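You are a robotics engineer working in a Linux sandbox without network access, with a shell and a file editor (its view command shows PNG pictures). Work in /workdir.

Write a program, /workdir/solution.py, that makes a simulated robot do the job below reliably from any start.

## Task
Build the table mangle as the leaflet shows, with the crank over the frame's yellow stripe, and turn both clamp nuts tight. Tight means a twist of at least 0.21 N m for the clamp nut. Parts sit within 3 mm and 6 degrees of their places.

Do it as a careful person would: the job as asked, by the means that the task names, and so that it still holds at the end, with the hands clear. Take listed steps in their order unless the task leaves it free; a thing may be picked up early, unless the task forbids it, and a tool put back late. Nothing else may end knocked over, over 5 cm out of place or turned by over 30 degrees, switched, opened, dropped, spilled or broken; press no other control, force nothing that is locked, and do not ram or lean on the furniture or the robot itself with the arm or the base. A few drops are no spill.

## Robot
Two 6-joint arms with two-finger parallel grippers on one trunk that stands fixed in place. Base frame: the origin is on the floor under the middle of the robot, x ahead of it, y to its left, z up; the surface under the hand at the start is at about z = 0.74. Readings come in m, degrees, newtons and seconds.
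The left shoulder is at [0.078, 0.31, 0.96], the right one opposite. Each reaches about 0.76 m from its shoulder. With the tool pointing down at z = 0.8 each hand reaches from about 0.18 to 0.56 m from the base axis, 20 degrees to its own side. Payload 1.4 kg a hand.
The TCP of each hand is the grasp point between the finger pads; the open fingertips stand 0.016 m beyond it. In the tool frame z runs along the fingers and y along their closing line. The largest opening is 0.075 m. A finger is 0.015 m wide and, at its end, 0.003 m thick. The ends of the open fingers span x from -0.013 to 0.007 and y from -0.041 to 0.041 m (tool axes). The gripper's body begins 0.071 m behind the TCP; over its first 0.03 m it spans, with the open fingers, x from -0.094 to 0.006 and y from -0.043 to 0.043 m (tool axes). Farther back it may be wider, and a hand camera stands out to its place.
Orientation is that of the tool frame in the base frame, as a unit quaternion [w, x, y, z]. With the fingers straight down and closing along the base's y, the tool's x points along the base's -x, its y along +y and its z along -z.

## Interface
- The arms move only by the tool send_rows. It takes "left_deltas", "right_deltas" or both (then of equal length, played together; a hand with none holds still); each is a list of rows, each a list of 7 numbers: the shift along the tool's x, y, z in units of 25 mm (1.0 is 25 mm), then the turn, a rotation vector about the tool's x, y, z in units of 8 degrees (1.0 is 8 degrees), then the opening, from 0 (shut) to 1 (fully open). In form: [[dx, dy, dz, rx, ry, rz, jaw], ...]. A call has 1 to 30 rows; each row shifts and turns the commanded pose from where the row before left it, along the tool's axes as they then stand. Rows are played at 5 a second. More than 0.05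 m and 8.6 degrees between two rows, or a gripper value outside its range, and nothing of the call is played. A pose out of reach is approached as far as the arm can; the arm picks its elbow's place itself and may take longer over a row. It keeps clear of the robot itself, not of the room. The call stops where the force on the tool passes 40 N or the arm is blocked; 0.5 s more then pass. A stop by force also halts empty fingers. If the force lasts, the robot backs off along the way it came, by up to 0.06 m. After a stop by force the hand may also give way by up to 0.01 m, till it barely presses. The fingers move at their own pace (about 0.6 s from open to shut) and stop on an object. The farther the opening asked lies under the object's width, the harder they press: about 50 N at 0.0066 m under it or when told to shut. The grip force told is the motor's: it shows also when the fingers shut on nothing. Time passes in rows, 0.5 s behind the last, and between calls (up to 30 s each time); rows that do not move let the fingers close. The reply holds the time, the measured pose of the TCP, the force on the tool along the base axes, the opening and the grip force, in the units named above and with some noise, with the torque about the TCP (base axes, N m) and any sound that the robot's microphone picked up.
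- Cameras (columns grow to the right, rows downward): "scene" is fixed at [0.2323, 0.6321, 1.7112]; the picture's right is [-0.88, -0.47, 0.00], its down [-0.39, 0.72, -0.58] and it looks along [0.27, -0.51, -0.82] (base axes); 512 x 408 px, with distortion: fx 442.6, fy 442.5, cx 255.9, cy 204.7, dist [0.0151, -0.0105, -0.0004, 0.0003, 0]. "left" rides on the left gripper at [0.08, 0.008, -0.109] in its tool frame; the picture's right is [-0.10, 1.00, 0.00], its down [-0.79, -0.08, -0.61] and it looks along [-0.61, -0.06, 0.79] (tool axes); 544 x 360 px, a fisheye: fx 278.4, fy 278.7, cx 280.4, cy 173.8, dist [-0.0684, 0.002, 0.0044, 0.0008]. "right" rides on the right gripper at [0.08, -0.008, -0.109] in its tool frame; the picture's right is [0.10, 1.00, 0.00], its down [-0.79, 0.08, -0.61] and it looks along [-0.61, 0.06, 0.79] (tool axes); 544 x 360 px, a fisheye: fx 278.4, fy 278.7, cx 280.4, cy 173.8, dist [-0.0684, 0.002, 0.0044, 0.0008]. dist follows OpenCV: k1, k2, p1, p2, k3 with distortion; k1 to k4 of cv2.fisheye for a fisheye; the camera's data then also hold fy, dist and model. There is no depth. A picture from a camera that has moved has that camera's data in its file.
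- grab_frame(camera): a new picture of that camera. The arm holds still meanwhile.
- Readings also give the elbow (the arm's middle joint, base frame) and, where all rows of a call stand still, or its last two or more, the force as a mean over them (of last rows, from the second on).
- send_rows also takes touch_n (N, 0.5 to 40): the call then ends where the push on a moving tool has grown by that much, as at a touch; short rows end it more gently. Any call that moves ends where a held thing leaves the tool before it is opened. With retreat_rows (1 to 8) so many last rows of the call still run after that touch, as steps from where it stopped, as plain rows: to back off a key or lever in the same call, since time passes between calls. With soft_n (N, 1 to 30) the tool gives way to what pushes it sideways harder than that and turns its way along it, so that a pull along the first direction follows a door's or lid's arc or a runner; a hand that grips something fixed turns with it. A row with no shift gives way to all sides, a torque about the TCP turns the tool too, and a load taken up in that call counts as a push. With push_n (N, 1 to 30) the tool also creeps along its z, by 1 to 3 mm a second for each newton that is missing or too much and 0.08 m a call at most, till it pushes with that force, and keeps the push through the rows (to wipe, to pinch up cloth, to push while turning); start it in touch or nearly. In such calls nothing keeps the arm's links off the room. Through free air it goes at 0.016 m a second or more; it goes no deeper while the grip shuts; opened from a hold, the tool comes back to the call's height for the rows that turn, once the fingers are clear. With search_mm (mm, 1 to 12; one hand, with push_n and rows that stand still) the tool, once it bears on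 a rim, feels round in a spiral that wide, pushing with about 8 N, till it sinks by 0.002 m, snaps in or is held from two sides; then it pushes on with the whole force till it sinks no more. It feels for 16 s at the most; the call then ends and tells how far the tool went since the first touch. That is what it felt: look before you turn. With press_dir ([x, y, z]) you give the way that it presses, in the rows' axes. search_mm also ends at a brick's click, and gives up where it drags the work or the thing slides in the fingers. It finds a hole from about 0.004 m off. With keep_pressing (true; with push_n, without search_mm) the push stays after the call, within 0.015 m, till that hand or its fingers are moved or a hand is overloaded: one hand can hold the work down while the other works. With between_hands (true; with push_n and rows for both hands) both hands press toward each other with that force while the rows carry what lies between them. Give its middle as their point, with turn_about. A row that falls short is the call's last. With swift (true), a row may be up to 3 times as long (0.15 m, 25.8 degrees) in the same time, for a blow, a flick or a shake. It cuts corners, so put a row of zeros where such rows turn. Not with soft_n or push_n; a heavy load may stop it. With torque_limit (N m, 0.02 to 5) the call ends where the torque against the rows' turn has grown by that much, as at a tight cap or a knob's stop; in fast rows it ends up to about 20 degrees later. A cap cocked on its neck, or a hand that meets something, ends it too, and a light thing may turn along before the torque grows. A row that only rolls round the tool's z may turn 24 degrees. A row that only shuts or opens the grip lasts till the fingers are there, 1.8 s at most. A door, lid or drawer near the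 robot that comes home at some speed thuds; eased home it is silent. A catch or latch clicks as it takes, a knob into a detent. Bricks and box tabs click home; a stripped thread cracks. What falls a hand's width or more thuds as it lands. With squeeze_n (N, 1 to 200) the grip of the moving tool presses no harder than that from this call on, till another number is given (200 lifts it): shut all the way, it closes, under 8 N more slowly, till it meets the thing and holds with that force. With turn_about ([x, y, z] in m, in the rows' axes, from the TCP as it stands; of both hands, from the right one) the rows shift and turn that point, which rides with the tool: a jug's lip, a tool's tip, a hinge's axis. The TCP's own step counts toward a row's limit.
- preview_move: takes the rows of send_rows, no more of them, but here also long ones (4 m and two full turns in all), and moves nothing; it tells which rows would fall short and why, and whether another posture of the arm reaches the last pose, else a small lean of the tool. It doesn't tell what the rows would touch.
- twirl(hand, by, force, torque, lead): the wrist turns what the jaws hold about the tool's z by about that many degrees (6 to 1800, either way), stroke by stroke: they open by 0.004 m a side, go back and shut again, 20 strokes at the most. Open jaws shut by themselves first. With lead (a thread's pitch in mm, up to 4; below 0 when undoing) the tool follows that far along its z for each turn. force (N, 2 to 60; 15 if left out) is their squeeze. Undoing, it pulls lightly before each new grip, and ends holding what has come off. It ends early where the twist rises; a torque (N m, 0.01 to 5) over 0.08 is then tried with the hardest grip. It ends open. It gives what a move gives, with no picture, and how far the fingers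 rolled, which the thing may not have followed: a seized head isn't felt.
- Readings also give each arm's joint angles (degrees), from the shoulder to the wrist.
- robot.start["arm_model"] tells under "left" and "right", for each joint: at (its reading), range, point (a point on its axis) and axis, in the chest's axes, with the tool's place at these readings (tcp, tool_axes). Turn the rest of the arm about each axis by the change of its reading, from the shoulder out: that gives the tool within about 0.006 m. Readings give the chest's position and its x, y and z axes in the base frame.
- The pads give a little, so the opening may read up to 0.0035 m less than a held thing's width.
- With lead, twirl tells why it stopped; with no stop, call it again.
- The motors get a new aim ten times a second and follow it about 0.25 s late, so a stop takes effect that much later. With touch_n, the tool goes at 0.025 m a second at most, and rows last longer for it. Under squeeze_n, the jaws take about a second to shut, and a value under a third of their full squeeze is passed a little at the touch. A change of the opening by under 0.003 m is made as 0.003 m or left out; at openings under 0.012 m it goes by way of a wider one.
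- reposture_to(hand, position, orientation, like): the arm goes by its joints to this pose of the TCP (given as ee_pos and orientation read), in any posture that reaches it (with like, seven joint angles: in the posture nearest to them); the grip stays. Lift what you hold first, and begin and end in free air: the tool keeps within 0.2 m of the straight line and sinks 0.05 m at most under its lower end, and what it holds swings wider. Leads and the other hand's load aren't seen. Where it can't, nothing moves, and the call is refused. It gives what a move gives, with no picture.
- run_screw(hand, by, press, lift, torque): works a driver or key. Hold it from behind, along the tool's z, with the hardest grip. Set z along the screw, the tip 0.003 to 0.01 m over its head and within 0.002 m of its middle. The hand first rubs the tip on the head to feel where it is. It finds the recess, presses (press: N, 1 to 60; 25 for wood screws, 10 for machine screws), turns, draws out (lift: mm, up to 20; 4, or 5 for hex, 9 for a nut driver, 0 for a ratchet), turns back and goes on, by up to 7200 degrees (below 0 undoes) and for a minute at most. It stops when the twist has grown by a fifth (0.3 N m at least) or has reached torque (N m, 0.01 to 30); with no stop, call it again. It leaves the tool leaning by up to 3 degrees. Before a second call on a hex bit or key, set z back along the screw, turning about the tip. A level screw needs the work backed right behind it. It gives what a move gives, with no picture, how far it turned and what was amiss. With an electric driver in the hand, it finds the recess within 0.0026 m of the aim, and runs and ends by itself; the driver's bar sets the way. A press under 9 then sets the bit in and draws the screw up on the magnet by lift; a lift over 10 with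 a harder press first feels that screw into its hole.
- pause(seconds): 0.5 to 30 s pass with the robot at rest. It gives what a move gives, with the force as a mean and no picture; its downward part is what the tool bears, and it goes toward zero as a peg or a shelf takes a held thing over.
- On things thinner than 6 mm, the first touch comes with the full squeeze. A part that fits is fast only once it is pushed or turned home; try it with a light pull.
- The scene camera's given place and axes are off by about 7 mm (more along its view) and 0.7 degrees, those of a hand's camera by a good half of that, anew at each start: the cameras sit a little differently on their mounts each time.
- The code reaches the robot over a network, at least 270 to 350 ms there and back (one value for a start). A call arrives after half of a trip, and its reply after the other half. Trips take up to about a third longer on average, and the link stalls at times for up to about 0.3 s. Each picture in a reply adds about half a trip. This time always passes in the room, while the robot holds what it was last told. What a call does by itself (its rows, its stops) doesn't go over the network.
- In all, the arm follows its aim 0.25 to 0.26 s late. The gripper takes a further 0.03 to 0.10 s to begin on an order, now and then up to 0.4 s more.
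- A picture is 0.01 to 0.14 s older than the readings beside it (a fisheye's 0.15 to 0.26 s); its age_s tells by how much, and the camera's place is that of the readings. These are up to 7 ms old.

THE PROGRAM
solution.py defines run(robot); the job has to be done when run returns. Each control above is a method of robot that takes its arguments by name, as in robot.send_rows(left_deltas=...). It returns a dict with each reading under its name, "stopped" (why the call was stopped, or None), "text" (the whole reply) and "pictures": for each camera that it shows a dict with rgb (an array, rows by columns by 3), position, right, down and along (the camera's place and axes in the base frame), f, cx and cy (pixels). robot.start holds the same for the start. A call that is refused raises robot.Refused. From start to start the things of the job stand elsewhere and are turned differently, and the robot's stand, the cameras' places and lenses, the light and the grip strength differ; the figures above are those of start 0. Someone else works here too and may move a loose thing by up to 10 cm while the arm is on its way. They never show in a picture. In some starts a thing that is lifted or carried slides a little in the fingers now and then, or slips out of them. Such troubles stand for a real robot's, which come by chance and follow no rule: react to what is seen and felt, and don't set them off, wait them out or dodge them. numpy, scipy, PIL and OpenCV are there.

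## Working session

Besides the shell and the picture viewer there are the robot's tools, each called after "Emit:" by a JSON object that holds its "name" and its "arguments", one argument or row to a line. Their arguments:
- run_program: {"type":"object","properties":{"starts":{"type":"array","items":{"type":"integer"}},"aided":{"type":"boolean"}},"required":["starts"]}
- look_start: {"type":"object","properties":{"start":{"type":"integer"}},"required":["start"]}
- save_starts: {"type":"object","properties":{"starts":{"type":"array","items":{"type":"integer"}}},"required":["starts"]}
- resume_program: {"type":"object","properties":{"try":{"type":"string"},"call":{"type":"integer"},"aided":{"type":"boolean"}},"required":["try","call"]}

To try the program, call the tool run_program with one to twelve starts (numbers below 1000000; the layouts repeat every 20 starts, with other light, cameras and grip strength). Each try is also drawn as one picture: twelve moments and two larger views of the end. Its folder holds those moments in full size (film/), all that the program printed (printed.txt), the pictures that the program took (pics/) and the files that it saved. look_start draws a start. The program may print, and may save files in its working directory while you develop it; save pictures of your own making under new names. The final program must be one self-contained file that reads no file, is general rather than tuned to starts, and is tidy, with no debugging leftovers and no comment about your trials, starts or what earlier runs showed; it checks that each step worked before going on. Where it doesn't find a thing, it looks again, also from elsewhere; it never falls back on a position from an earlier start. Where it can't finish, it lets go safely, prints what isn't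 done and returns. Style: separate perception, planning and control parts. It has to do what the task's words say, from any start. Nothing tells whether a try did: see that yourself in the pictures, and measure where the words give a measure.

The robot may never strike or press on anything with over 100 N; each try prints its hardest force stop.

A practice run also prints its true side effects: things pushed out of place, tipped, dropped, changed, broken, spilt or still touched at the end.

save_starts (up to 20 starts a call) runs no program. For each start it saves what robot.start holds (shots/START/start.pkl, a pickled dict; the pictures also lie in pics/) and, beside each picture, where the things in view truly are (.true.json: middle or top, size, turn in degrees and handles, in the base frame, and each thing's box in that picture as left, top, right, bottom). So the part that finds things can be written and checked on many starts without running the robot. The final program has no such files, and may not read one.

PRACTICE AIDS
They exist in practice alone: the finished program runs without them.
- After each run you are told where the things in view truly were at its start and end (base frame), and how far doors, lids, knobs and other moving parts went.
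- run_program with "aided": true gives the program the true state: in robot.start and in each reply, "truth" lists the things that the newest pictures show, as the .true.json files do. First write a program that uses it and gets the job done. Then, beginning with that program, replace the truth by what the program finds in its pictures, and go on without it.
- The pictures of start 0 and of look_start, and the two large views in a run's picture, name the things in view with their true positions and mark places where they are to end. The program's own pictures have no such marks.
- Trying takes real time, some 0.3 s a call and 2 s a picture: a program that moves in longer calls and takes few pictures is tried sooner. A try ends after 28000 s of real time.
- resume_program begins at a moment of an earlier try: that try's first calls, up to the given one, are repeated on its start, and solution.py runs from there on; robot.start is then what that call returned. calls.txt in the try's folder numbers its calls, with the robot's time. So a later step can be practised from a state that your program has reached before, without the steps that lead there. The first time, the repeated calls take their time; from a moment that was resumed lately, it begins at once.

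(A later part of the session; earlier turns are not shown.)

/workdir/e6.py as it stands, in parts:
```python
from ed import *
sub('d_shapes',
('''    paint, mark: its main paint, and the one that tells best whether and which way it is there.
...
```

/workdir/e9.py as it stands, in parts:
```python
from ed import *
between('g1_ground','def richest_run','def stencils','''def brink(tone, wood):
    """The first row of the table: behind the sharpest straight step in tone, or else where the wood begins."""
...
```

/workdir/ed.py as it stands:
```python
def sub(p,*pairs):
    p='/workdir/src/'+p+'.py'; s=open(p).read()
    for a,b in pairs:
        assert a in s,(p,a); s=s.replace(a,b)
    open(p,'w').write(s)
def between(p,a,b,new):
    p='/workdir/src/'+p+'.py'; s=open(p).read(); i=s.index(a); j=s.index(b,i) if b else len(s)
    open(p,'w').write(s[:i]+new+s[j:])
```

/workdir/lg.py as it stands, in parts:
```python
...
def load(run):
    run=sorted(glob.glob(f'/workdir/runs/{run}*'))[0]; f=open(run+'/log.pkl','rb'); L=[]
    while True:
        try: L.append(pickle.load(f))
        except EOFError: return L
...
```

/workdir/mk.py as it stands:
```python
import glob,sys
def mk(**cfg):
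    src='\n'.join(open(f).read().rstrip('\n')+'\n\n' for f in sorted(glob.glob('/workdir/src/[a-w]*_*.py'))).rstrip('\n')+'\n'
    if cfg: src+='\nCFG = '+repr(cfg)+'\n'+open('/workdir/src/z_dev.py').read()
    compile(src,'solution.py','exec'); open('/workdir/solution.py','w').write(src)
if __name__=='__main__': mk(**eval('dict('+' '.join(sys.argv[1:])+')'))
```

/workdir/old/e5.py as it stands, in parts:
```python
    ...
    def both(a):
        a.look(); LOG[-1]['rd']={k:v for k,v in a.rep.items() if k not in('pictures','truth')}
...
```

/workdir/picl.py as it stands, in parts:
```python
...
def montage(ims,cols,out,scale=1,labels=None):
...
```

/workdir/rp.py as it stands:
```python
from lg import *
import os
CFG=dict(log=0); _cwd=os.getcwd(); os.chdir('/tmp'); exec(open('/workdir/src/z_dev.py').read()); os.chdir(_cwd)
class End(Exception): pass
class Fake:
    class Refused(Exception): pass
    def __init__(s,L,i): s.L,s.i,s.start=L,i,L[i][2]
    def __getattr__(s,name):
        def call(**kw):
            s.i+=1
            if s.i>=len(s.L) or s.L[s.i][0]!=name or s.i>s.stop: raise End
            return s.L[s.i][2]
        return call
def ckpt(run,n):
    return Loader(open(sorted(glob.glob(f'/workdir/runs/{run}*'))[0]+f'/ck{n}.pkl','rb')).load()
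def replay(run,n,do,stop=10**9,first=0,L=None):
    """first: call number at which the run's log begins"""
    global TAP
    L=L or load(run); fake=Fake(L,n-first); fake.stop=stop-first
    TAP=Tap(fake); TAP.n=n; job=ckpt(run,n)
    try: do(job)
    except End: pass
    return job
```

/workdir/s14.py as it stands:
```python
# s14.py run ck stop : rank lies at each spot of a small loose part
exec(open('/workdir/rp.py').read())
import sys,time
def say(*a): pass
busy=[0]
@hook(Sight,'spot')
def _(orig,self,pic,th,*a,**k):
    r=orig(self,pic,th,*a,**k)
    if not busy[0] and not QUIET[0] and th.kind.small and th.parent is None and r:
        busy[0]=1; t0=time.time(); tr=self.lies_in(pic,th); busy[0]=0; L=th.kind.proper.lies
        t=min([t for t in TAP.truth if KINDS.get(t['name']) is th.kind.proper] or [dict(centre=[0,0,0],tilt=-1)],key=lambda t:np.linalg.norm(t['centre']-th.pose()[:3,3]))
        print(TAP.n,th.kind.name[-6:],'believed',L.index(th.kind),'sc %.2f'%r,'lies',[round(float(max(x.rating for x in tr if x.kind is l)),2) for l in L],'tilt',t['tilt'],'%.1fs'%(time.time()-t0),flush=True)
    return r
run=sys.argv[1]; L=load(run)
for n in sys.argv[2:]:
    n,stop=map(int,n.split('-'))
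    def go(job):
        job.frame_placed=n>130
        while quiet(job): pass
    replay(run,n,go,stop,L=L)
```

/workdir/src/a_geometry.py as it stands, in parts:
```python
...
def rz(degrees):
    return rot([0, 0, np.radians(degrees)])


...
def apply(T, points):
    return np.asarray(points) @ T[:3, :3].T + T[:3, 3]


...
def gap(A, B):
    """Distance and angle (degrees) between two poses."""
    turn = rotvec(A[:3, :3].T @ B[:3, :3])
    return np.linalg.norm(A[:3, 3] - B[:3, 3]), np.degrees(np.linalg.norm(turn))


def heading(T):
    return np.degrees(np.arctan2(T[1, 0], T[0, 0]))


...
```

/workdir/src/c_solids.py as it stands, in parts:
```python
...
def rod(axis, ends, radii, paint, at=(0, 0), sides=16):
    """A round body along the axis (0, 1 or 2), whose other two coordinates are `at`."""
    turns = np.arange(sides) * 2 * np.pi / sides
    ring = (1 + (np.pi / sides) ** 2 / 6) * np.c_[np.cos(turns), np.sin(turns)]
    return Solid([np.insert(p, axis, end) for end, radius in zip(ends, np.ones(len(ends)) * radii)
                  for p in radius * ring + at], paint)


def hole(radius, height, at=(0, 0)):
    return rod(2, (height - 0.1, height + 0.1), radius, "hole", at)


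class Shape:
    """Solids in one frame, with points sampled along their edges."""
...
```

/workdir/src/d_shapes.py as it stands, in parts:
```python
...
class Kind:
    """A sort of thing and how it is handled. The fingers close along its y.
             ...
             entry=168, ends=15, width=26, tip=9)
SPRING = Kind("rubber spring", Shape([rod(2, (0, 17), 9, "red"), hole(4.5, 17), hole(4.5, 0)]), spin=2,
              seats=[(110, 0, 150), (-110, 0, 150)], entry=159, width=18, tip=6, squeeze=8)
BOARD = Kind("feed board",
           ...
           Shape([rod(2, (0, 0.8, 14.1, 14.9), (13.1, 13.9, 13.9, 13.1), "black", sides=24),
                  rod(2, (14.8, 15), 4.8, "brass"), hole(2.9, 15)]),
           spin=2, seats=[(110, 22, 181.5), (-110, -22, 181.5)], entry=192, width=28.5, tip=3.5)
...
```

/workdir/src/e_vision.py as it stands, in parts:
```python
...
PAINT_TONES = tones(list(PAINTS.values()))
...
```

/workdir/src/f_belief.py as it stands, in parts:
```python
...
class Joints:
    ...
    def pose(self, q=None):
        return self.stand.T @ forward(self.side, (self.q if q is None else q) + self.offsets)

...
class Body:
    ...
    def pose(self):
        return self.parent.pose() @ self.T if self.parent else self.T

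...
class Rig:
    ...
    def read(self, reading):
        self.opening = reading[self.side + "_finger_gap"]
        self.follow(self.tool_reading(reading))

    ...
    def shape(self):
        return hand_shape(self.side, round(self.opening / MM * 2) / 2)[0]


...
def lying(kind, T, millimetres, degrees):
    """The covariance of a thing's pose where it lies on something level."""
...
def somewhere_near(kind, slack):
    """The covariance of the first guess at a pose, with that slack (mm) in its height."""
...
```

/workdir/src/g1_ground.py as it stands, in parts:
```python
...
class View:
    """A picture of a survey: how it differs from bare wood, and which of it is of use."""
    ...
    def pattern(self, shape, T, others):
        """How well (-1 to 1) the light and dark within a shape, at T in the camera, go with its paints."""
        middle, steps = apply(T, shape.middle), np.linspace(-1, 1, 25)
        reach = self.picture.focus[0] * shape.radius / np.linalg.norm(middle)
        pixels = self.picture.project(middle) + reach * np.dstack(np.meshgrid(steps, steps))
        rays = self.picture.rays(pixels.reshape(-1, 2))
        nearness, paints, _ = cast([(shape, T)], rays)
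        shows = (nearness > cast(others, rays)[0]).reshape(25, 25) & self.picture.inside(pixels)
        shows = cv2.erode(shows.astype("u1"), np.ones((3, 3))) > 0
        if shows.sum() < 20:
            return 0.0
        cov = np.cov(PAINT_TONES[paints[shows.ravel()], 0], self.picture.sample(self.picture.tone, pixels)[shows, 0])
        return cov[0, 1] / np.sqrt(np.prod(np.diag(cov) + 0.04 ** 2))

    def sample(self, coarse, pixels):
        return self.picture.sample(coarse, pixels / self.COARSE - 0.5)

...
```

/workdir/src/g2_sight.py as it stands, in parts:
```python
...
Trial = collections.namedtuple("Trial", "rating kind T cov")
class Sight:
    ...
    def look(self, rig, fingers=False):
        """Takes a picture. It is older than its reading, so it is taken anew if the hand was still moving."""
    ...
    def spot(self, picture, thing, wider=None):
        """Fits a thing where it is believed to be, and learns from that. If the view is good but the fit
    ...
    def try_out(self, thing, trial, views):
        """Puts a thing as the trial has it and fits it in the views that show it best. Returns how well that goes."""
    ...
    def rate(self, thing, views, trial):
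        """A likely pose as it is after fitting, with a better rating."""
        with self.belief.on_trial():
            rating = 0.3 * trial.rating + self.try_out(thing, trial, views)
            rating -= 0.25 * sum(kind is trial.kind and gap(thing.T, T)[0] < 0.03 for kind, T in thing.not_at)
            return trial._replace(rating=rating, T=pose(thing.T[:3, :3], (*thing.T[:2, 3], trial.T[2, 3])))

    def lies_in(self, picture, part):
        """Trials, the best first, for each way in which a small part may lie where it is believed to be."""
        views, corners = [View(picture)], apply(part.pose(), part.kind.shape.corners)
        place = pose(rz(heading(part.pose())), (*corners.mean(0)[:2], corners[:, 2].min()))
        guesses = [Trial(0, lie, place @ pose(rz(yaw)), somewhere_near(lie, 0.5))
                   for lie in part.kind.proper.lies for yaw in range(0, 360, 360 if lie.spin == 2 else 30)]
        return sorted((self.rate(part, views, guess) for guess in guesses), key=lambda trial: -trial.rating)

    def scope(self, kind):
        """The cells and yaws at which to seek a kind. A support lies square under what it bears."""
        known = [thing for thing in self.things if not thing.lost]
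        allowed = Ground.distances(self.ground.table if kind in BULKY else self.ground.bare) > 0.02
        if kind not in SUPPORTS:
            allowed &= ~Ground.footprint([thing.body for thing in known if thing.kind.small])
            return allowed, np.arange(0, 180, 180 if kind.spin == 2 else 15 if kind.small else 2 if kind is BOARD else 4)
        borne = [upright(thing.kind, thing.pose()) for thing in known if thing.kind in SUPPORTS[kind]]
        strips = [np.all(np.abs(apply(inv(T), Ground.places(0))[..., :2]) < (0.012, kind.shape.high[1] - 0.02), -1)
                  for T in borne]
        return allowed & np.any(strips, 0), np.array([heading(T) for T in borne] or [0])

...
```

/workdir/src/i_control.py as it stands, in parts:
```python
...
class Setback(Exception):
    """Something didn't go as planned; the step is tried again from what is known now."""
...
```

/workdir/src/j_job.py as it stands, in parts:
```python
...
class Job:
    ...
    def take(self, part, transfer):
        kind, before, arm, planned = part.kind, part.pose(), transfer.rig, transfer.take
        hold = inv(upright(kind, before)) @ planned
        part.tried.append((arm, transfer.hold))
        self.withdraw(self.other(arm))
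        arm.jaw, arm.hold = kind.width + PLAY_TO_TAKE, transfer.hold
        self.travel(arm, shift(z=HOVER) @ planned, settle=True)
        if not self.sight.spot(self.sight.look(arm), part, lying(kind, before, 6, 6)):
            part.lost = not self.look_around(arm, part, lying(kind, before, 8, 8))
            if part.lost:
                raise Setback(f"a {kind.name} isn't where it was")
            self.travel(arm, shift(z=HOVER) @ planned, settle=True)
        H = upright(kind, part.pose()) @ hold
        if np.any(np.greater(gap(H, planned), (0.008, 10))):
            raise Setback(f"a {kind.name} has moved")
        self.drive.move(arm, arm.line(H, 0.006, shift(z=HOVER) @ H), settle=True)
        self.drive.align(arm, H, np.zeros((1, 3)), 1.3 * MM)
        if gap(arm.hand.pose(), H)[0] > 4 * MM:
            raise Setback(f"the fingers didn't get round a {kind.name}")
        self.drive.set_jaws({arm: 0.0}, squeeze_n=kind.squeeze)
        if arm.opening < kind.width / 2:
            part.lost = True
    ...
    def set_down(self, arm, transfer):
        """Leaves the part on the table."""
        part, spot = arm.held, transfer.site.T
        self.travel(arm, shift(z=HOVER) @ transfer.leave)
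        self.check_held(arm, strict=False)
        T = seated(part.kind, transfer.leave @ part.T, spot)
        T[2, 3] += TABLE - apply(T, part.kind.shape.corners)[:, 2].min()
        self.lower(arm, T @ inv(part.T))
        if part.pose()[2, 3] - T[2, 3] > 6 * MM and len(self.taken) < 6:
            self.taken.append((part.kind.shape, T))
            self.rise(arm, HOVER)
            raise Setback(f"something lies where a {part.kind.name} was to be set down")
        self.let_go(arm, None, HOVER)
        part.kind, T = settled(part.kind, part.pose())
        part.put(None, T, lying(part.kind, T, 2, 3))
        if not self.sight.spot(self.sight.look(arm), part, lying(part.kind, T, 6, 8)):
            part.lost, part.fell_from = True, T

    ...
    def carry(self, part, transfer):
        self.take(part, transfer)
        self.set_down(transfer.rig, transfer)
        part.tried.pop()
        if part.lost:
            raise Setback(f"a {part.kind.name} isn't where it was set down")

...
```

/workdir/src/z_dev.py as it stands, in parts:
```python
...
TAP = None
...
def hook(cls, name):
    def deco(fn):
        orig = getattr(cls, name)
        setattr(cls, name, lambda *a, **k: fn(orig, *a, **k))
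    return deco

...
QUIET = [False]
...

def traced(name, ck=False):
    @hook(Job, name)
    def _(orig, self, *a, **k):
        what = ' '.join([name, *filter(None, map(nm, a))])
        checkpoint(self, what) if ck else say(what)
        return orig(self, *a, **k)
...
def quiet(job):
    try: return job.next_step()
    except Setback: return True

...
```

```bash
cd /workdir && python - <<'E'
exec(open('rp.py').read())
fs=[f'runs/{r}/o{n:03d}_nut.jpg' for r,n in (('046_start62',106),('046_start62',117),('046_start62',674),('046_start70',205),('046_start70',63),('044_start52',222),('045_start52',686),('046_start60',55),('046_start71',134),('046_start75',59))]
fs=[f for f in fs if os.path.exists(f)]
montage([cv2.resize(cv2.imread(f)[...,::-1],(300,300)) for f in fs],5,'v/a.png',1.0,labels=[f[5:] for f in fs])
E
grep -n "PAINTS = " -A8 src/c_solids.py; grep -n "def hole" -A4 src/c_solids.py
```

```text
5:PAINTS = {
6-    "table": (214, 172, 116), "green": (42, 108, 64), "yellow": (232, 196, 44),
7-    "steel": (150, 145, 140), "brass": (170, 112, 30), "cream": (232, 220, 184),
8-    "grey": (108, 110, 112), "zinc": (104, 106, 104), "pine": (224, 176, 112),
9-    "white": (226, 218, 200), "red": (170, 30, 26), "black": (46, 44, 44),
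10-    "brown": (140, 92, 54), "handle": (168, 84, 44), "hole": (40, 32, 22),
11-    "tin": (170, 152, 112), "rim": (140, 142, 140), "finger": (48, 46, 44), "bulk": (48, 46, 44),
12-}
13-PAINT = {name: i for i, name in enumerate(PAINTS)}
51:def hole(radius, height, at=(0, 0)):
52-    return rod(2, (height - 0.1, height + 0.1), radius, "hole", at)
53-
54-
55-class Shape:
```

View /workdir/v/a.png

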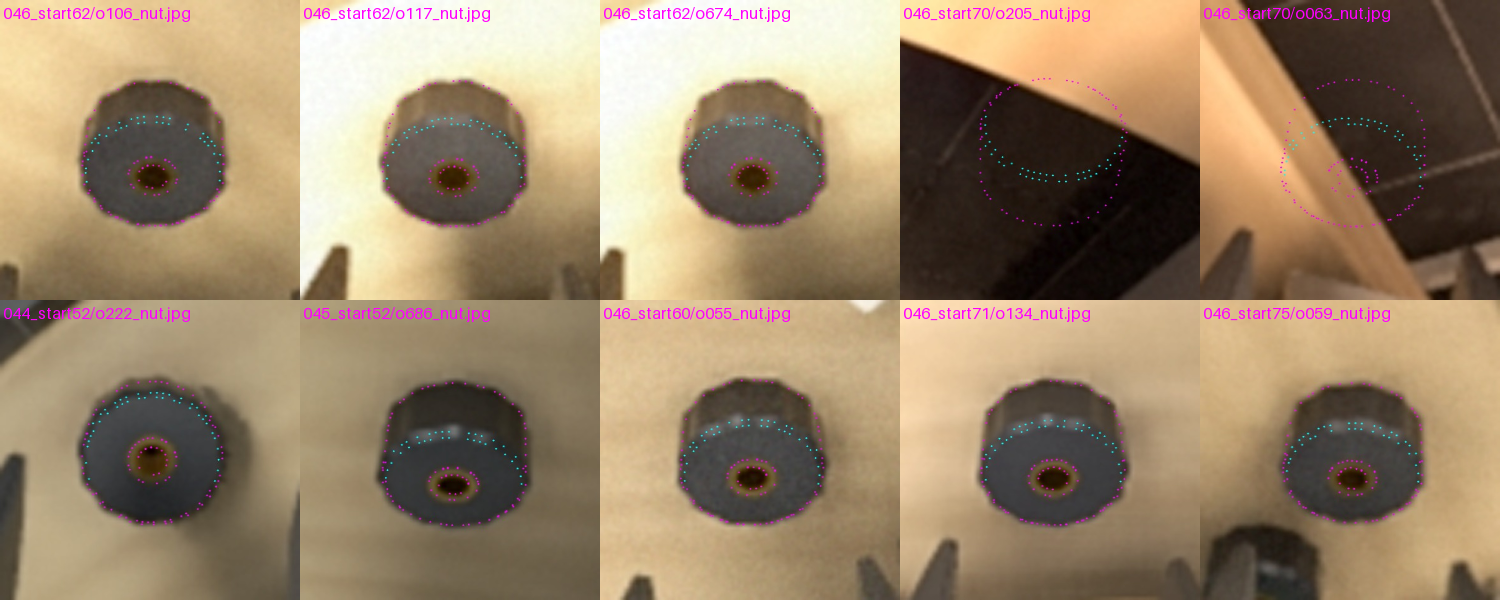

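```bash
cd /workdir && python - <<'E'
exec(open('ed.py').read())
sub('g1_ground',('''        cov = np.cov(PAINT_TONES[paints[shows.ravel()], 0], self.picture.sample(self.picture.tone, pixels)[shows, 0])
        return cov[0, 1] / np.sqrt(np.prod(np.diag(cov) + 0.04 ** 2))
''','''        both = np.array([PAINT_TONES[paints[shows.ravel()]], self.picture.sample(self.picture.tone, pixels)[shows]])
        both -= both.mean(1, keepdims=True)
        cov = np.einsum("anc,bnc->ab", both, both) / shows.sum()
        return cov[0, 1] / np.sqrt(np.prod(np.diag(cov) + 0.04 ** 2))
'''),("the light and dark within a shape","the tones within a shape"))
sub('d_shapes',('''rod(2, (14.8, 15), 4.8, "brass"), hole(2.9, 15)]),''','''rod(2, (-0.05, 15), 4.8, "brass"), hole(2.9, 15), hole(2.9, 0)]),'''))
E
python mk.py "do='print(job.build())'"; timeout 400 python s14.py 046_start62 102-120 342-356 356-375 445-452 472-505 555-560 671-676; grep -h "take clamp" -B3 runs/044_start52/dev.txt runs/045_start52/dev.txt | grep "=====" | cut -c1-60; ls runs/04[45]_start52/ck* | sed 's/runs.//' | tr '\n' ' '
```

```text
106 mp nut believed 0 sc 0.40 lies [0.94, 0.55] tilt 0 0.9s
117 mp nut believed 0 sc 0.45 lies [0.76, 0.38] tilt 0 0.9s
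345 spring believed 1 sc 0.40 lies [0.67, 0.7] tilt 0 0.6s
356 spring believed 1 sc 0.47 lies [0.77, 0.79] tilt 0 0.6s
358 spring believed 1 sc 0.41 lies [1.15, 0.75] tilt 0 0.6s
369 spring believed 0 sc 0.30 lies [0.58, 0.96] tilt 90 0.5s
374 spring believed 0 sc 0.28 lies [0.53, 0.85] tilt 90 0.5s
450 spring believed 0 sc 0.27 lies [0.44, 1.07] tilt 90 0.5s
475 spring believed 1 sc 0.54 lies [0.31, 0.82] tilt 90 0.5s
486 spring believed 1 sc 0.52 lies [0.53, 0.84] tilt 90 0.5s
489 spring believed 1 sc 0.50 lies [0.48, 0.9] tilt 90 0.6s
502 spring believed 0 sc 0.32 lies [0.8, 0.67] tilt 0 0.5s
505 spring believed 0 sc 0.53 lies [0.66, 0.72] tilt 0 0.5s
559 spring believed 0 sc 0.59 lies [0.91, 0.77] tilt 0 0.6s
674 mp nut believed 0 sc 0.40 lies [0.77, 0.4] tilt 0 0.7s
[683 2027s] ===== fit_part clamp nut
[711 2107s] ===== fit_part clamp nut
044_start52/ck188.pkl 044_start52/ck202.pkl 045_start52/ck290.pkl 045_start52/ck293.pkl 045_start52/ck303.pkl 045_start52/ck331.pkl 045_start52/ck345.pkl 045_start52/ck384.pkl 045_start52/ck401.pkl 045_start52/ck415.pkl 045_start52/ck440.pkl 045_start52/ck465.pkl 045_start52/ck490.pkl 045_start52/ck515.pkl 045_start52/ck535.pkl 045_start52/ck557.pkl 045_start52/ck578.pkl 045_start52/ck603.pkl 045_start52/ck629.pkl 045_start52/ck653.pkl 045_start52/ck654.pkl 045_start52/ck682.pkl 045_start52/ck683.pkl 045_start52/ck711.pkl 045_start52/ck735.pkl 045_start52/ck826.pkl 
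```

```bash
cd /workdir && python - <<'E'
exec(open('ed.py').read())
sub('c_solids',('''"hole": (40, 32, 22),''','''"hole": (40, 32, 22), "maroon": (70, 10, 6),'''),
 ('''def hole(radius, height, at=(0, 0)):
    return rod(2, (height - 0.1, height + 0.1), radius, "hole", at)''','''def hole(radius, height, at=(0, 0), paint="hole"):
    return rod(2, (height - 0.1, height + 0.1), radius, paint, at)'''))
sub('d_shapes',('''SPRING = Kind("rubber spring", Shape([rod(2, (0, 17), 9, "red"), hole(4.5, 17), hole(4.5, 0)]), spin=2,
              seats''','''SPRING = Kind("rubber spring", Shape([rod(2, (0, 17), 9, "red"), *(hole(4.2, z, paint="maroon") for z in (0, 17))]),
              spin=2, seats'''))
E
python mk.py "do='print(job.build())'"; timeout 400 python s14.py 046_start62 306-310 342-356 356-375 445-452 472-505 555-560 ; cat sv.py | head -30; cat s12.py | head -20
```

```text
309 spring believed 0 sc 0.64 lies [1.0, 0.8] tilt 0 0.6s
345 spring believed 1 sc 0.41 lies [0.93, 0.69] tilt 0 0.7s
356 spring believed 1 sc 0.45 lies [1.07, 0.73] tilt 0 0.6s
358 spring believed 1 sc 0.39 lies [1.28, 0.76] tilt 0 0.7s
"""extract the first survey of runs into small files"""
from lg import *
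import os,sys
os.makedirs('sv',exist_ok=True)
for d in sorted(glob.glob(f'runs/{sys.argv[1]}_*')):
    f=open(d+'/log.pkl','rb'); L=[]
    import re
    n=int(re.search(r'\[(\d+) \d+s\] (=====|SETBACK|end, cpu)',open(d+'/dev.txt').read()).group(1))
    for i in range(n+1): L.append(pickle.load(f))
    pickle.dump(L,open('sv/'+d[5:]+'.pkl','wb')); print(d,n,end='; ')
# s12.py run stop: replay from the start with the current code
exec(open('/workdir/rp.py').read())
import sys
run,stop=sys.argv[1],int(sys.argv[2])
def say(*a):
    s=' '.join(map(str,a))
    if not s.startswith('TEXT'): print(TAP.n,' '.join(s.split(' fr [')[0].split())[:(400 if 'stock' in s else 150)])
L=load(run); fake=Fake(L,0); fake.stop=stop; TAP=Tap(fake); TRUTHS.extend(TAP.truth); job=Job(TAP)
try:
    while quiet(job): pass
except End: passTraceback (most recent call last):
  File "/workdir/s14.py", line 20, in <module>
    replay(run,n,go,stop,L=L)
    ~~~~~~^^^^^^^^^^^^^^^^^^^
  File "<string>", line 21, in replay
  File "/workdir/s14.py", line 19, in go
    while quiet(job): pass
          ~~~~~^^^^^
  File "<string>", line 236, in quiet
  File "/workdir/src/j_job.py", line 596, in next_step
    self.survey()
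    ~~~~~~~~~~~^^
  File "<string>", line 61, in <lambda>
  File "<string>", line 101, in _
  File "/workdir/src/j_job.py", line 131, in survey
    pictures = self.overview()
  File "<string>", line 61, in <lambda>
  File "<string>", line 209, in _
  File "/workdir/src/j_job.py", line 119, in overview
    pictures.append(self.sight.look(arm, fingers=True))
                    ~~~~~~~~~~~~~~~^^^^^^^^^^^^^^^^^^^
  File "<string>", line 61, in <lambda>
  File "<string>", line 215, in _
  File "/workdir/src/g2_sight.py", line 28, in look
    picture = Picture(self.robot.grab_frame(camera=rig.side)["pictures"][rig.side])
                      ~~~~~~~~~~~~~~~~~~~~~~~~~~~~~~~~~~~~~~~~~~~~~~~~~~^^^^^^^^^^
KeyError: 'left'
```

```bash
cd /workdir && python - <<'E'
exec(open('ed.py').read())
between('g2_sight','    def lies_in(','    def scope(','''    def lies_in(self, views, part):
        """Trials, the best first, for each way in which a small part may lie where it is believed to be."""
        corners = apply(part.pose(), part.kind.shape.corners)
        place = pose(rz(heading(part.pose())), (*corners.mean(0)[:2], corners[:, 2].min()))
        guesses = [Trial(0, lie, place @ pose(rz(yaw)), somewhere_near(lie, 0.5))
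                   for lie in part.kind.proper.lies for yaw in range(0, 360, 360 if lie.spin == 2 else 30)]
        return sorted((self.rate(part, views, guess) for guess in guesses), key=lambda trial: -trial.rating)

    def inspect(self, picture, part, wider):
        """Spots a part on the table. A small one that fits poorly may turn out to lie in another way."""
        score = self.spot(picture, part, wider)
        if part.kind.small and (score or 0) < 0.55:
            views = [View(picture)]
            best = self.lies_in(views, part)[0]
            believed = self.rate(part, views, Trial(0, part.kind, part.pose(), somewhere_near(part.kind, 0.5)))
            if best.rating > max(believed.rating + 0.15, 0.65):
                return self.try_out(part, best, views)
        return score

''')
sub('j_job',('''        if not self.sight.spot(self.sight.look(arm), part, lying(kind, before, 6, 6)):
            part.lost''','''        if not self.sight.inspect(self.sight.look(arm), part, lying(kind, before, 6, 6)):
            part.lost'''),
('''        if np.any(np.greater(gap(H, planned), (0.008, 10))):''','''        if part.kind is not kind or np.any(np.greater(gap(H, planned), (0.008, 10))):'''),
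('''        if not self.sight.spot(self.sight.look(arm), part, lying(part.kind, T, 6, 8)):''','''        if not self.sight.inspect(self.sight.look(arm), part, lying(part.kind, T, 6, 8)):'''))
s=open('src/z_dev.py').read()
s=s.replace("def traced(name","""@hook(Sight, 'lies_in')
def _(orig, self, views, part):
    q = QUIET[0]; QUIET[0] = True; r = orig(self, views, part); QUIET[0] = q; L = part.kind.proper.lies
    say('  lies', part.kind.name, 'believed', L.index(part.kind), [round(float(max(x.rating for x in r if x.kind is l)), 2) for l in L]); return r

@hook(Sight, 'inspect')
def _(orig, self, picture, part, wider):
    k, T = part.kind, part.pose(); r = orig(self, picture, part, wider)
    if part.kind is not k or k.small and gap(T, part.pose())[1] > 25: say('NOTE', 'lie changed', k.name, k.proper.lies.index(k), k.proper.lies.index(part.kind), round(gap(T, part.pose())[1]))
    return r

def traced(name""",1)
open('src/z_dev.py','w').write(s)
E
python mk.py "do='print(job.build())'"
cat > s15.py <<'E'
exec(open('/workdir/rp.py').read())
import sys,re
def say(*a):
    if a[0] in('  lies','NOTE'): print(run[4:],TAP.n,*a,flush=True)
for run in sys.argv[1:]:
    L=load(run); txt=open(f'/workdir/runs/{run}/dev.txt').read()
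    for n,what in re.findall(r'\[(\d+) \d+s\] ===== (fit_part|carry) (?:rubber|clamp|bearing)',txt):
        n=int(n)
        def go(job):
            job.frame_placed=job.frame_placed or what=='fit_part'
            quiet(job)
        try: replay(run,n,go,n+(16 if what=='carry' else 4),L=L)
        except KeyError: pass
E
export OMP_NUM_THREADS=1 OPENBLAS_NUM_THREADS=1
timeout 560 python s15.py 046_start6{0,2,4,5,6} > /tmp/a.txt 2>&1 & timeout 560 python s15.py 046_start{67,69,70,71,75} > /tmp/b.txt 2>&1; wait; cat /tmp/a.txt /tmp/b.txt | sed 's/start//; s/  lies //; s/believed/b/; s/rubber //; s/bearing //; s/clamp //' | paste -sd'|' | cut -c1-4000
```

```text
60 44 nut b 0 [0.94, 0.5]|60 55 nut b 0 [0.99, 0.54]|60 382 nut b 0 [0.96, 0.5]|62 46 block b 0 [0.59, 0.0, 0.28, 0.0, 0.28]|62 91 block b 0 [0.38, 0.0, 0.0, 0.0, 0.27]|62 106 nut b 0 [0.94, 0.55]|62 117 nut b 0 [0.76, 0.38]|62 345 spring b 1 [0.93, 0.69]|62 345 NOTE lie changed spring 1 0 0|62 358 spring b 1 [1.28, 0.76]|62 358 NOTE lie changed spring 1 0 2|62 372 spring b 0 [0.0, 0.97]|62 372 NOTE lie changed spring 0 1 179|62 448 spring b 0 [0.0, 1.14]|62 448 NOTE lie changed spring 0 1 16|62 486 spring b 1 [0.36, 0.88]|62 674 nut b 0 [0.77, 0.4]|62 699 nut b 0 [0.66, 0.31]|64 248 spring b 0 [0.0, 0.0]|64 363 nut b 0 [1.06, 0.48]|64 386 nut b 0 [1.01, 0.49]|65 55 block b 0 [0.68, 0.0, 0.44, 0.43, 0.44]|65 223 block b 0 [0.52, 0.0, 0.0, 0.35, 0.0]|65 479 nut b 0 [0.96, 0.51]|66 31 block b 0 [0.62, 0.0, 0.0, 0.33, 0.38]|66 59 nut b 0 [1.02, 0.53]|66 70 nut b 0 [1.1, 0.52]|66 365 nut b 0 [1.11, 0.42]|66 390 nut b 0 [0.92, 0.33]|67 74 nut b 0 [0.0, 0.0]|67 100 block b 0 [0.67, 0.32, 0.44, 0.0, 0.52]|67 114 block b 0 [0.0, 0.0, 0.0, 0.0, 0.0]|67 238 block b 0 [0.64, 0.0, 0.4, 0.0, 0.3]|67 402 nut b 0 [0.98, 0.45]|69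 274 spring b 0 [0.0, 0.0]|69 440 nut b 0 [0.89, 0.36]|69 465 nut b 0 [1.04, 0.54]|70 37 block b 0 [0.45, 0.0, 0.0, 0.0, 0.26]|70 48 block b 0 [0.47, 0.0, 0.0, 0.29, 0.0]|70 52 nut b 0 [0.93, 0.5]|70 63 nut b 0 [0.0, 0.0]|70 205 nut b 1 [0.0, 0.0]|70 257 block b 0 [0.57, 0.33, 0.38, 0.23, 0.38]|70 260 nut b 0 [0.9, 0.52]|70 271 nut b 0 [0.95, 0.52]|70 394 block b 0 [0.51, 0.0, 0.0, 0.0, 0.37]|70 590 nut b 0 [0.85, 0.39]|70 612 nut b 0 [0.0, 0.0]|71 76 nut b 0 [1.0, 0.45]|71 87 nut b 0 [1.06, 0.56]|71 123 nut b 0 [1.06, 0.52]|71 134 nut b 0 [1.07, 0.55]|71 376 nut b 0 [1.06, 0.53]|71 398 nut b 0 [1.11, 0.48]|75 46 nut b 0 [1.0, 0.5]|75 59 nut b 0 [1.05, 0.54]|75 559 nut b 0 [0.99, 0.0]|75 583 nut b 0 [1.04, 0.48]
```

```bash
cd /workdir && python - <<'E'
exec(open('ed.py').read())
sub('j_job',('''        self.take(part, transfer)
        self.set_down(transfer.rig, transfer)
        part.tried.pop()
        if part.lost:
            raise Setback(f"a {part.kind.name} isn't where it was set down")''','''        stood = part.kind is part.kind.proper
        self.take(part, transfer)
        self.set_down(transfer.rig, transfer)
        part.tried.pop()
        if part.lost or (stood and part.kind is not part.kind.proper):
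            raise Setback(f"a {part.kind.name} doesn't stand where it was set down")'''))
E
python mk.py "do='print(job.build())'"; cp -r src bak/src_047; df -h /workdir | tail -1; du -sh runs
```

```text
/dev/vda        252G   12G   70G  15% /
8.5G	runs
```

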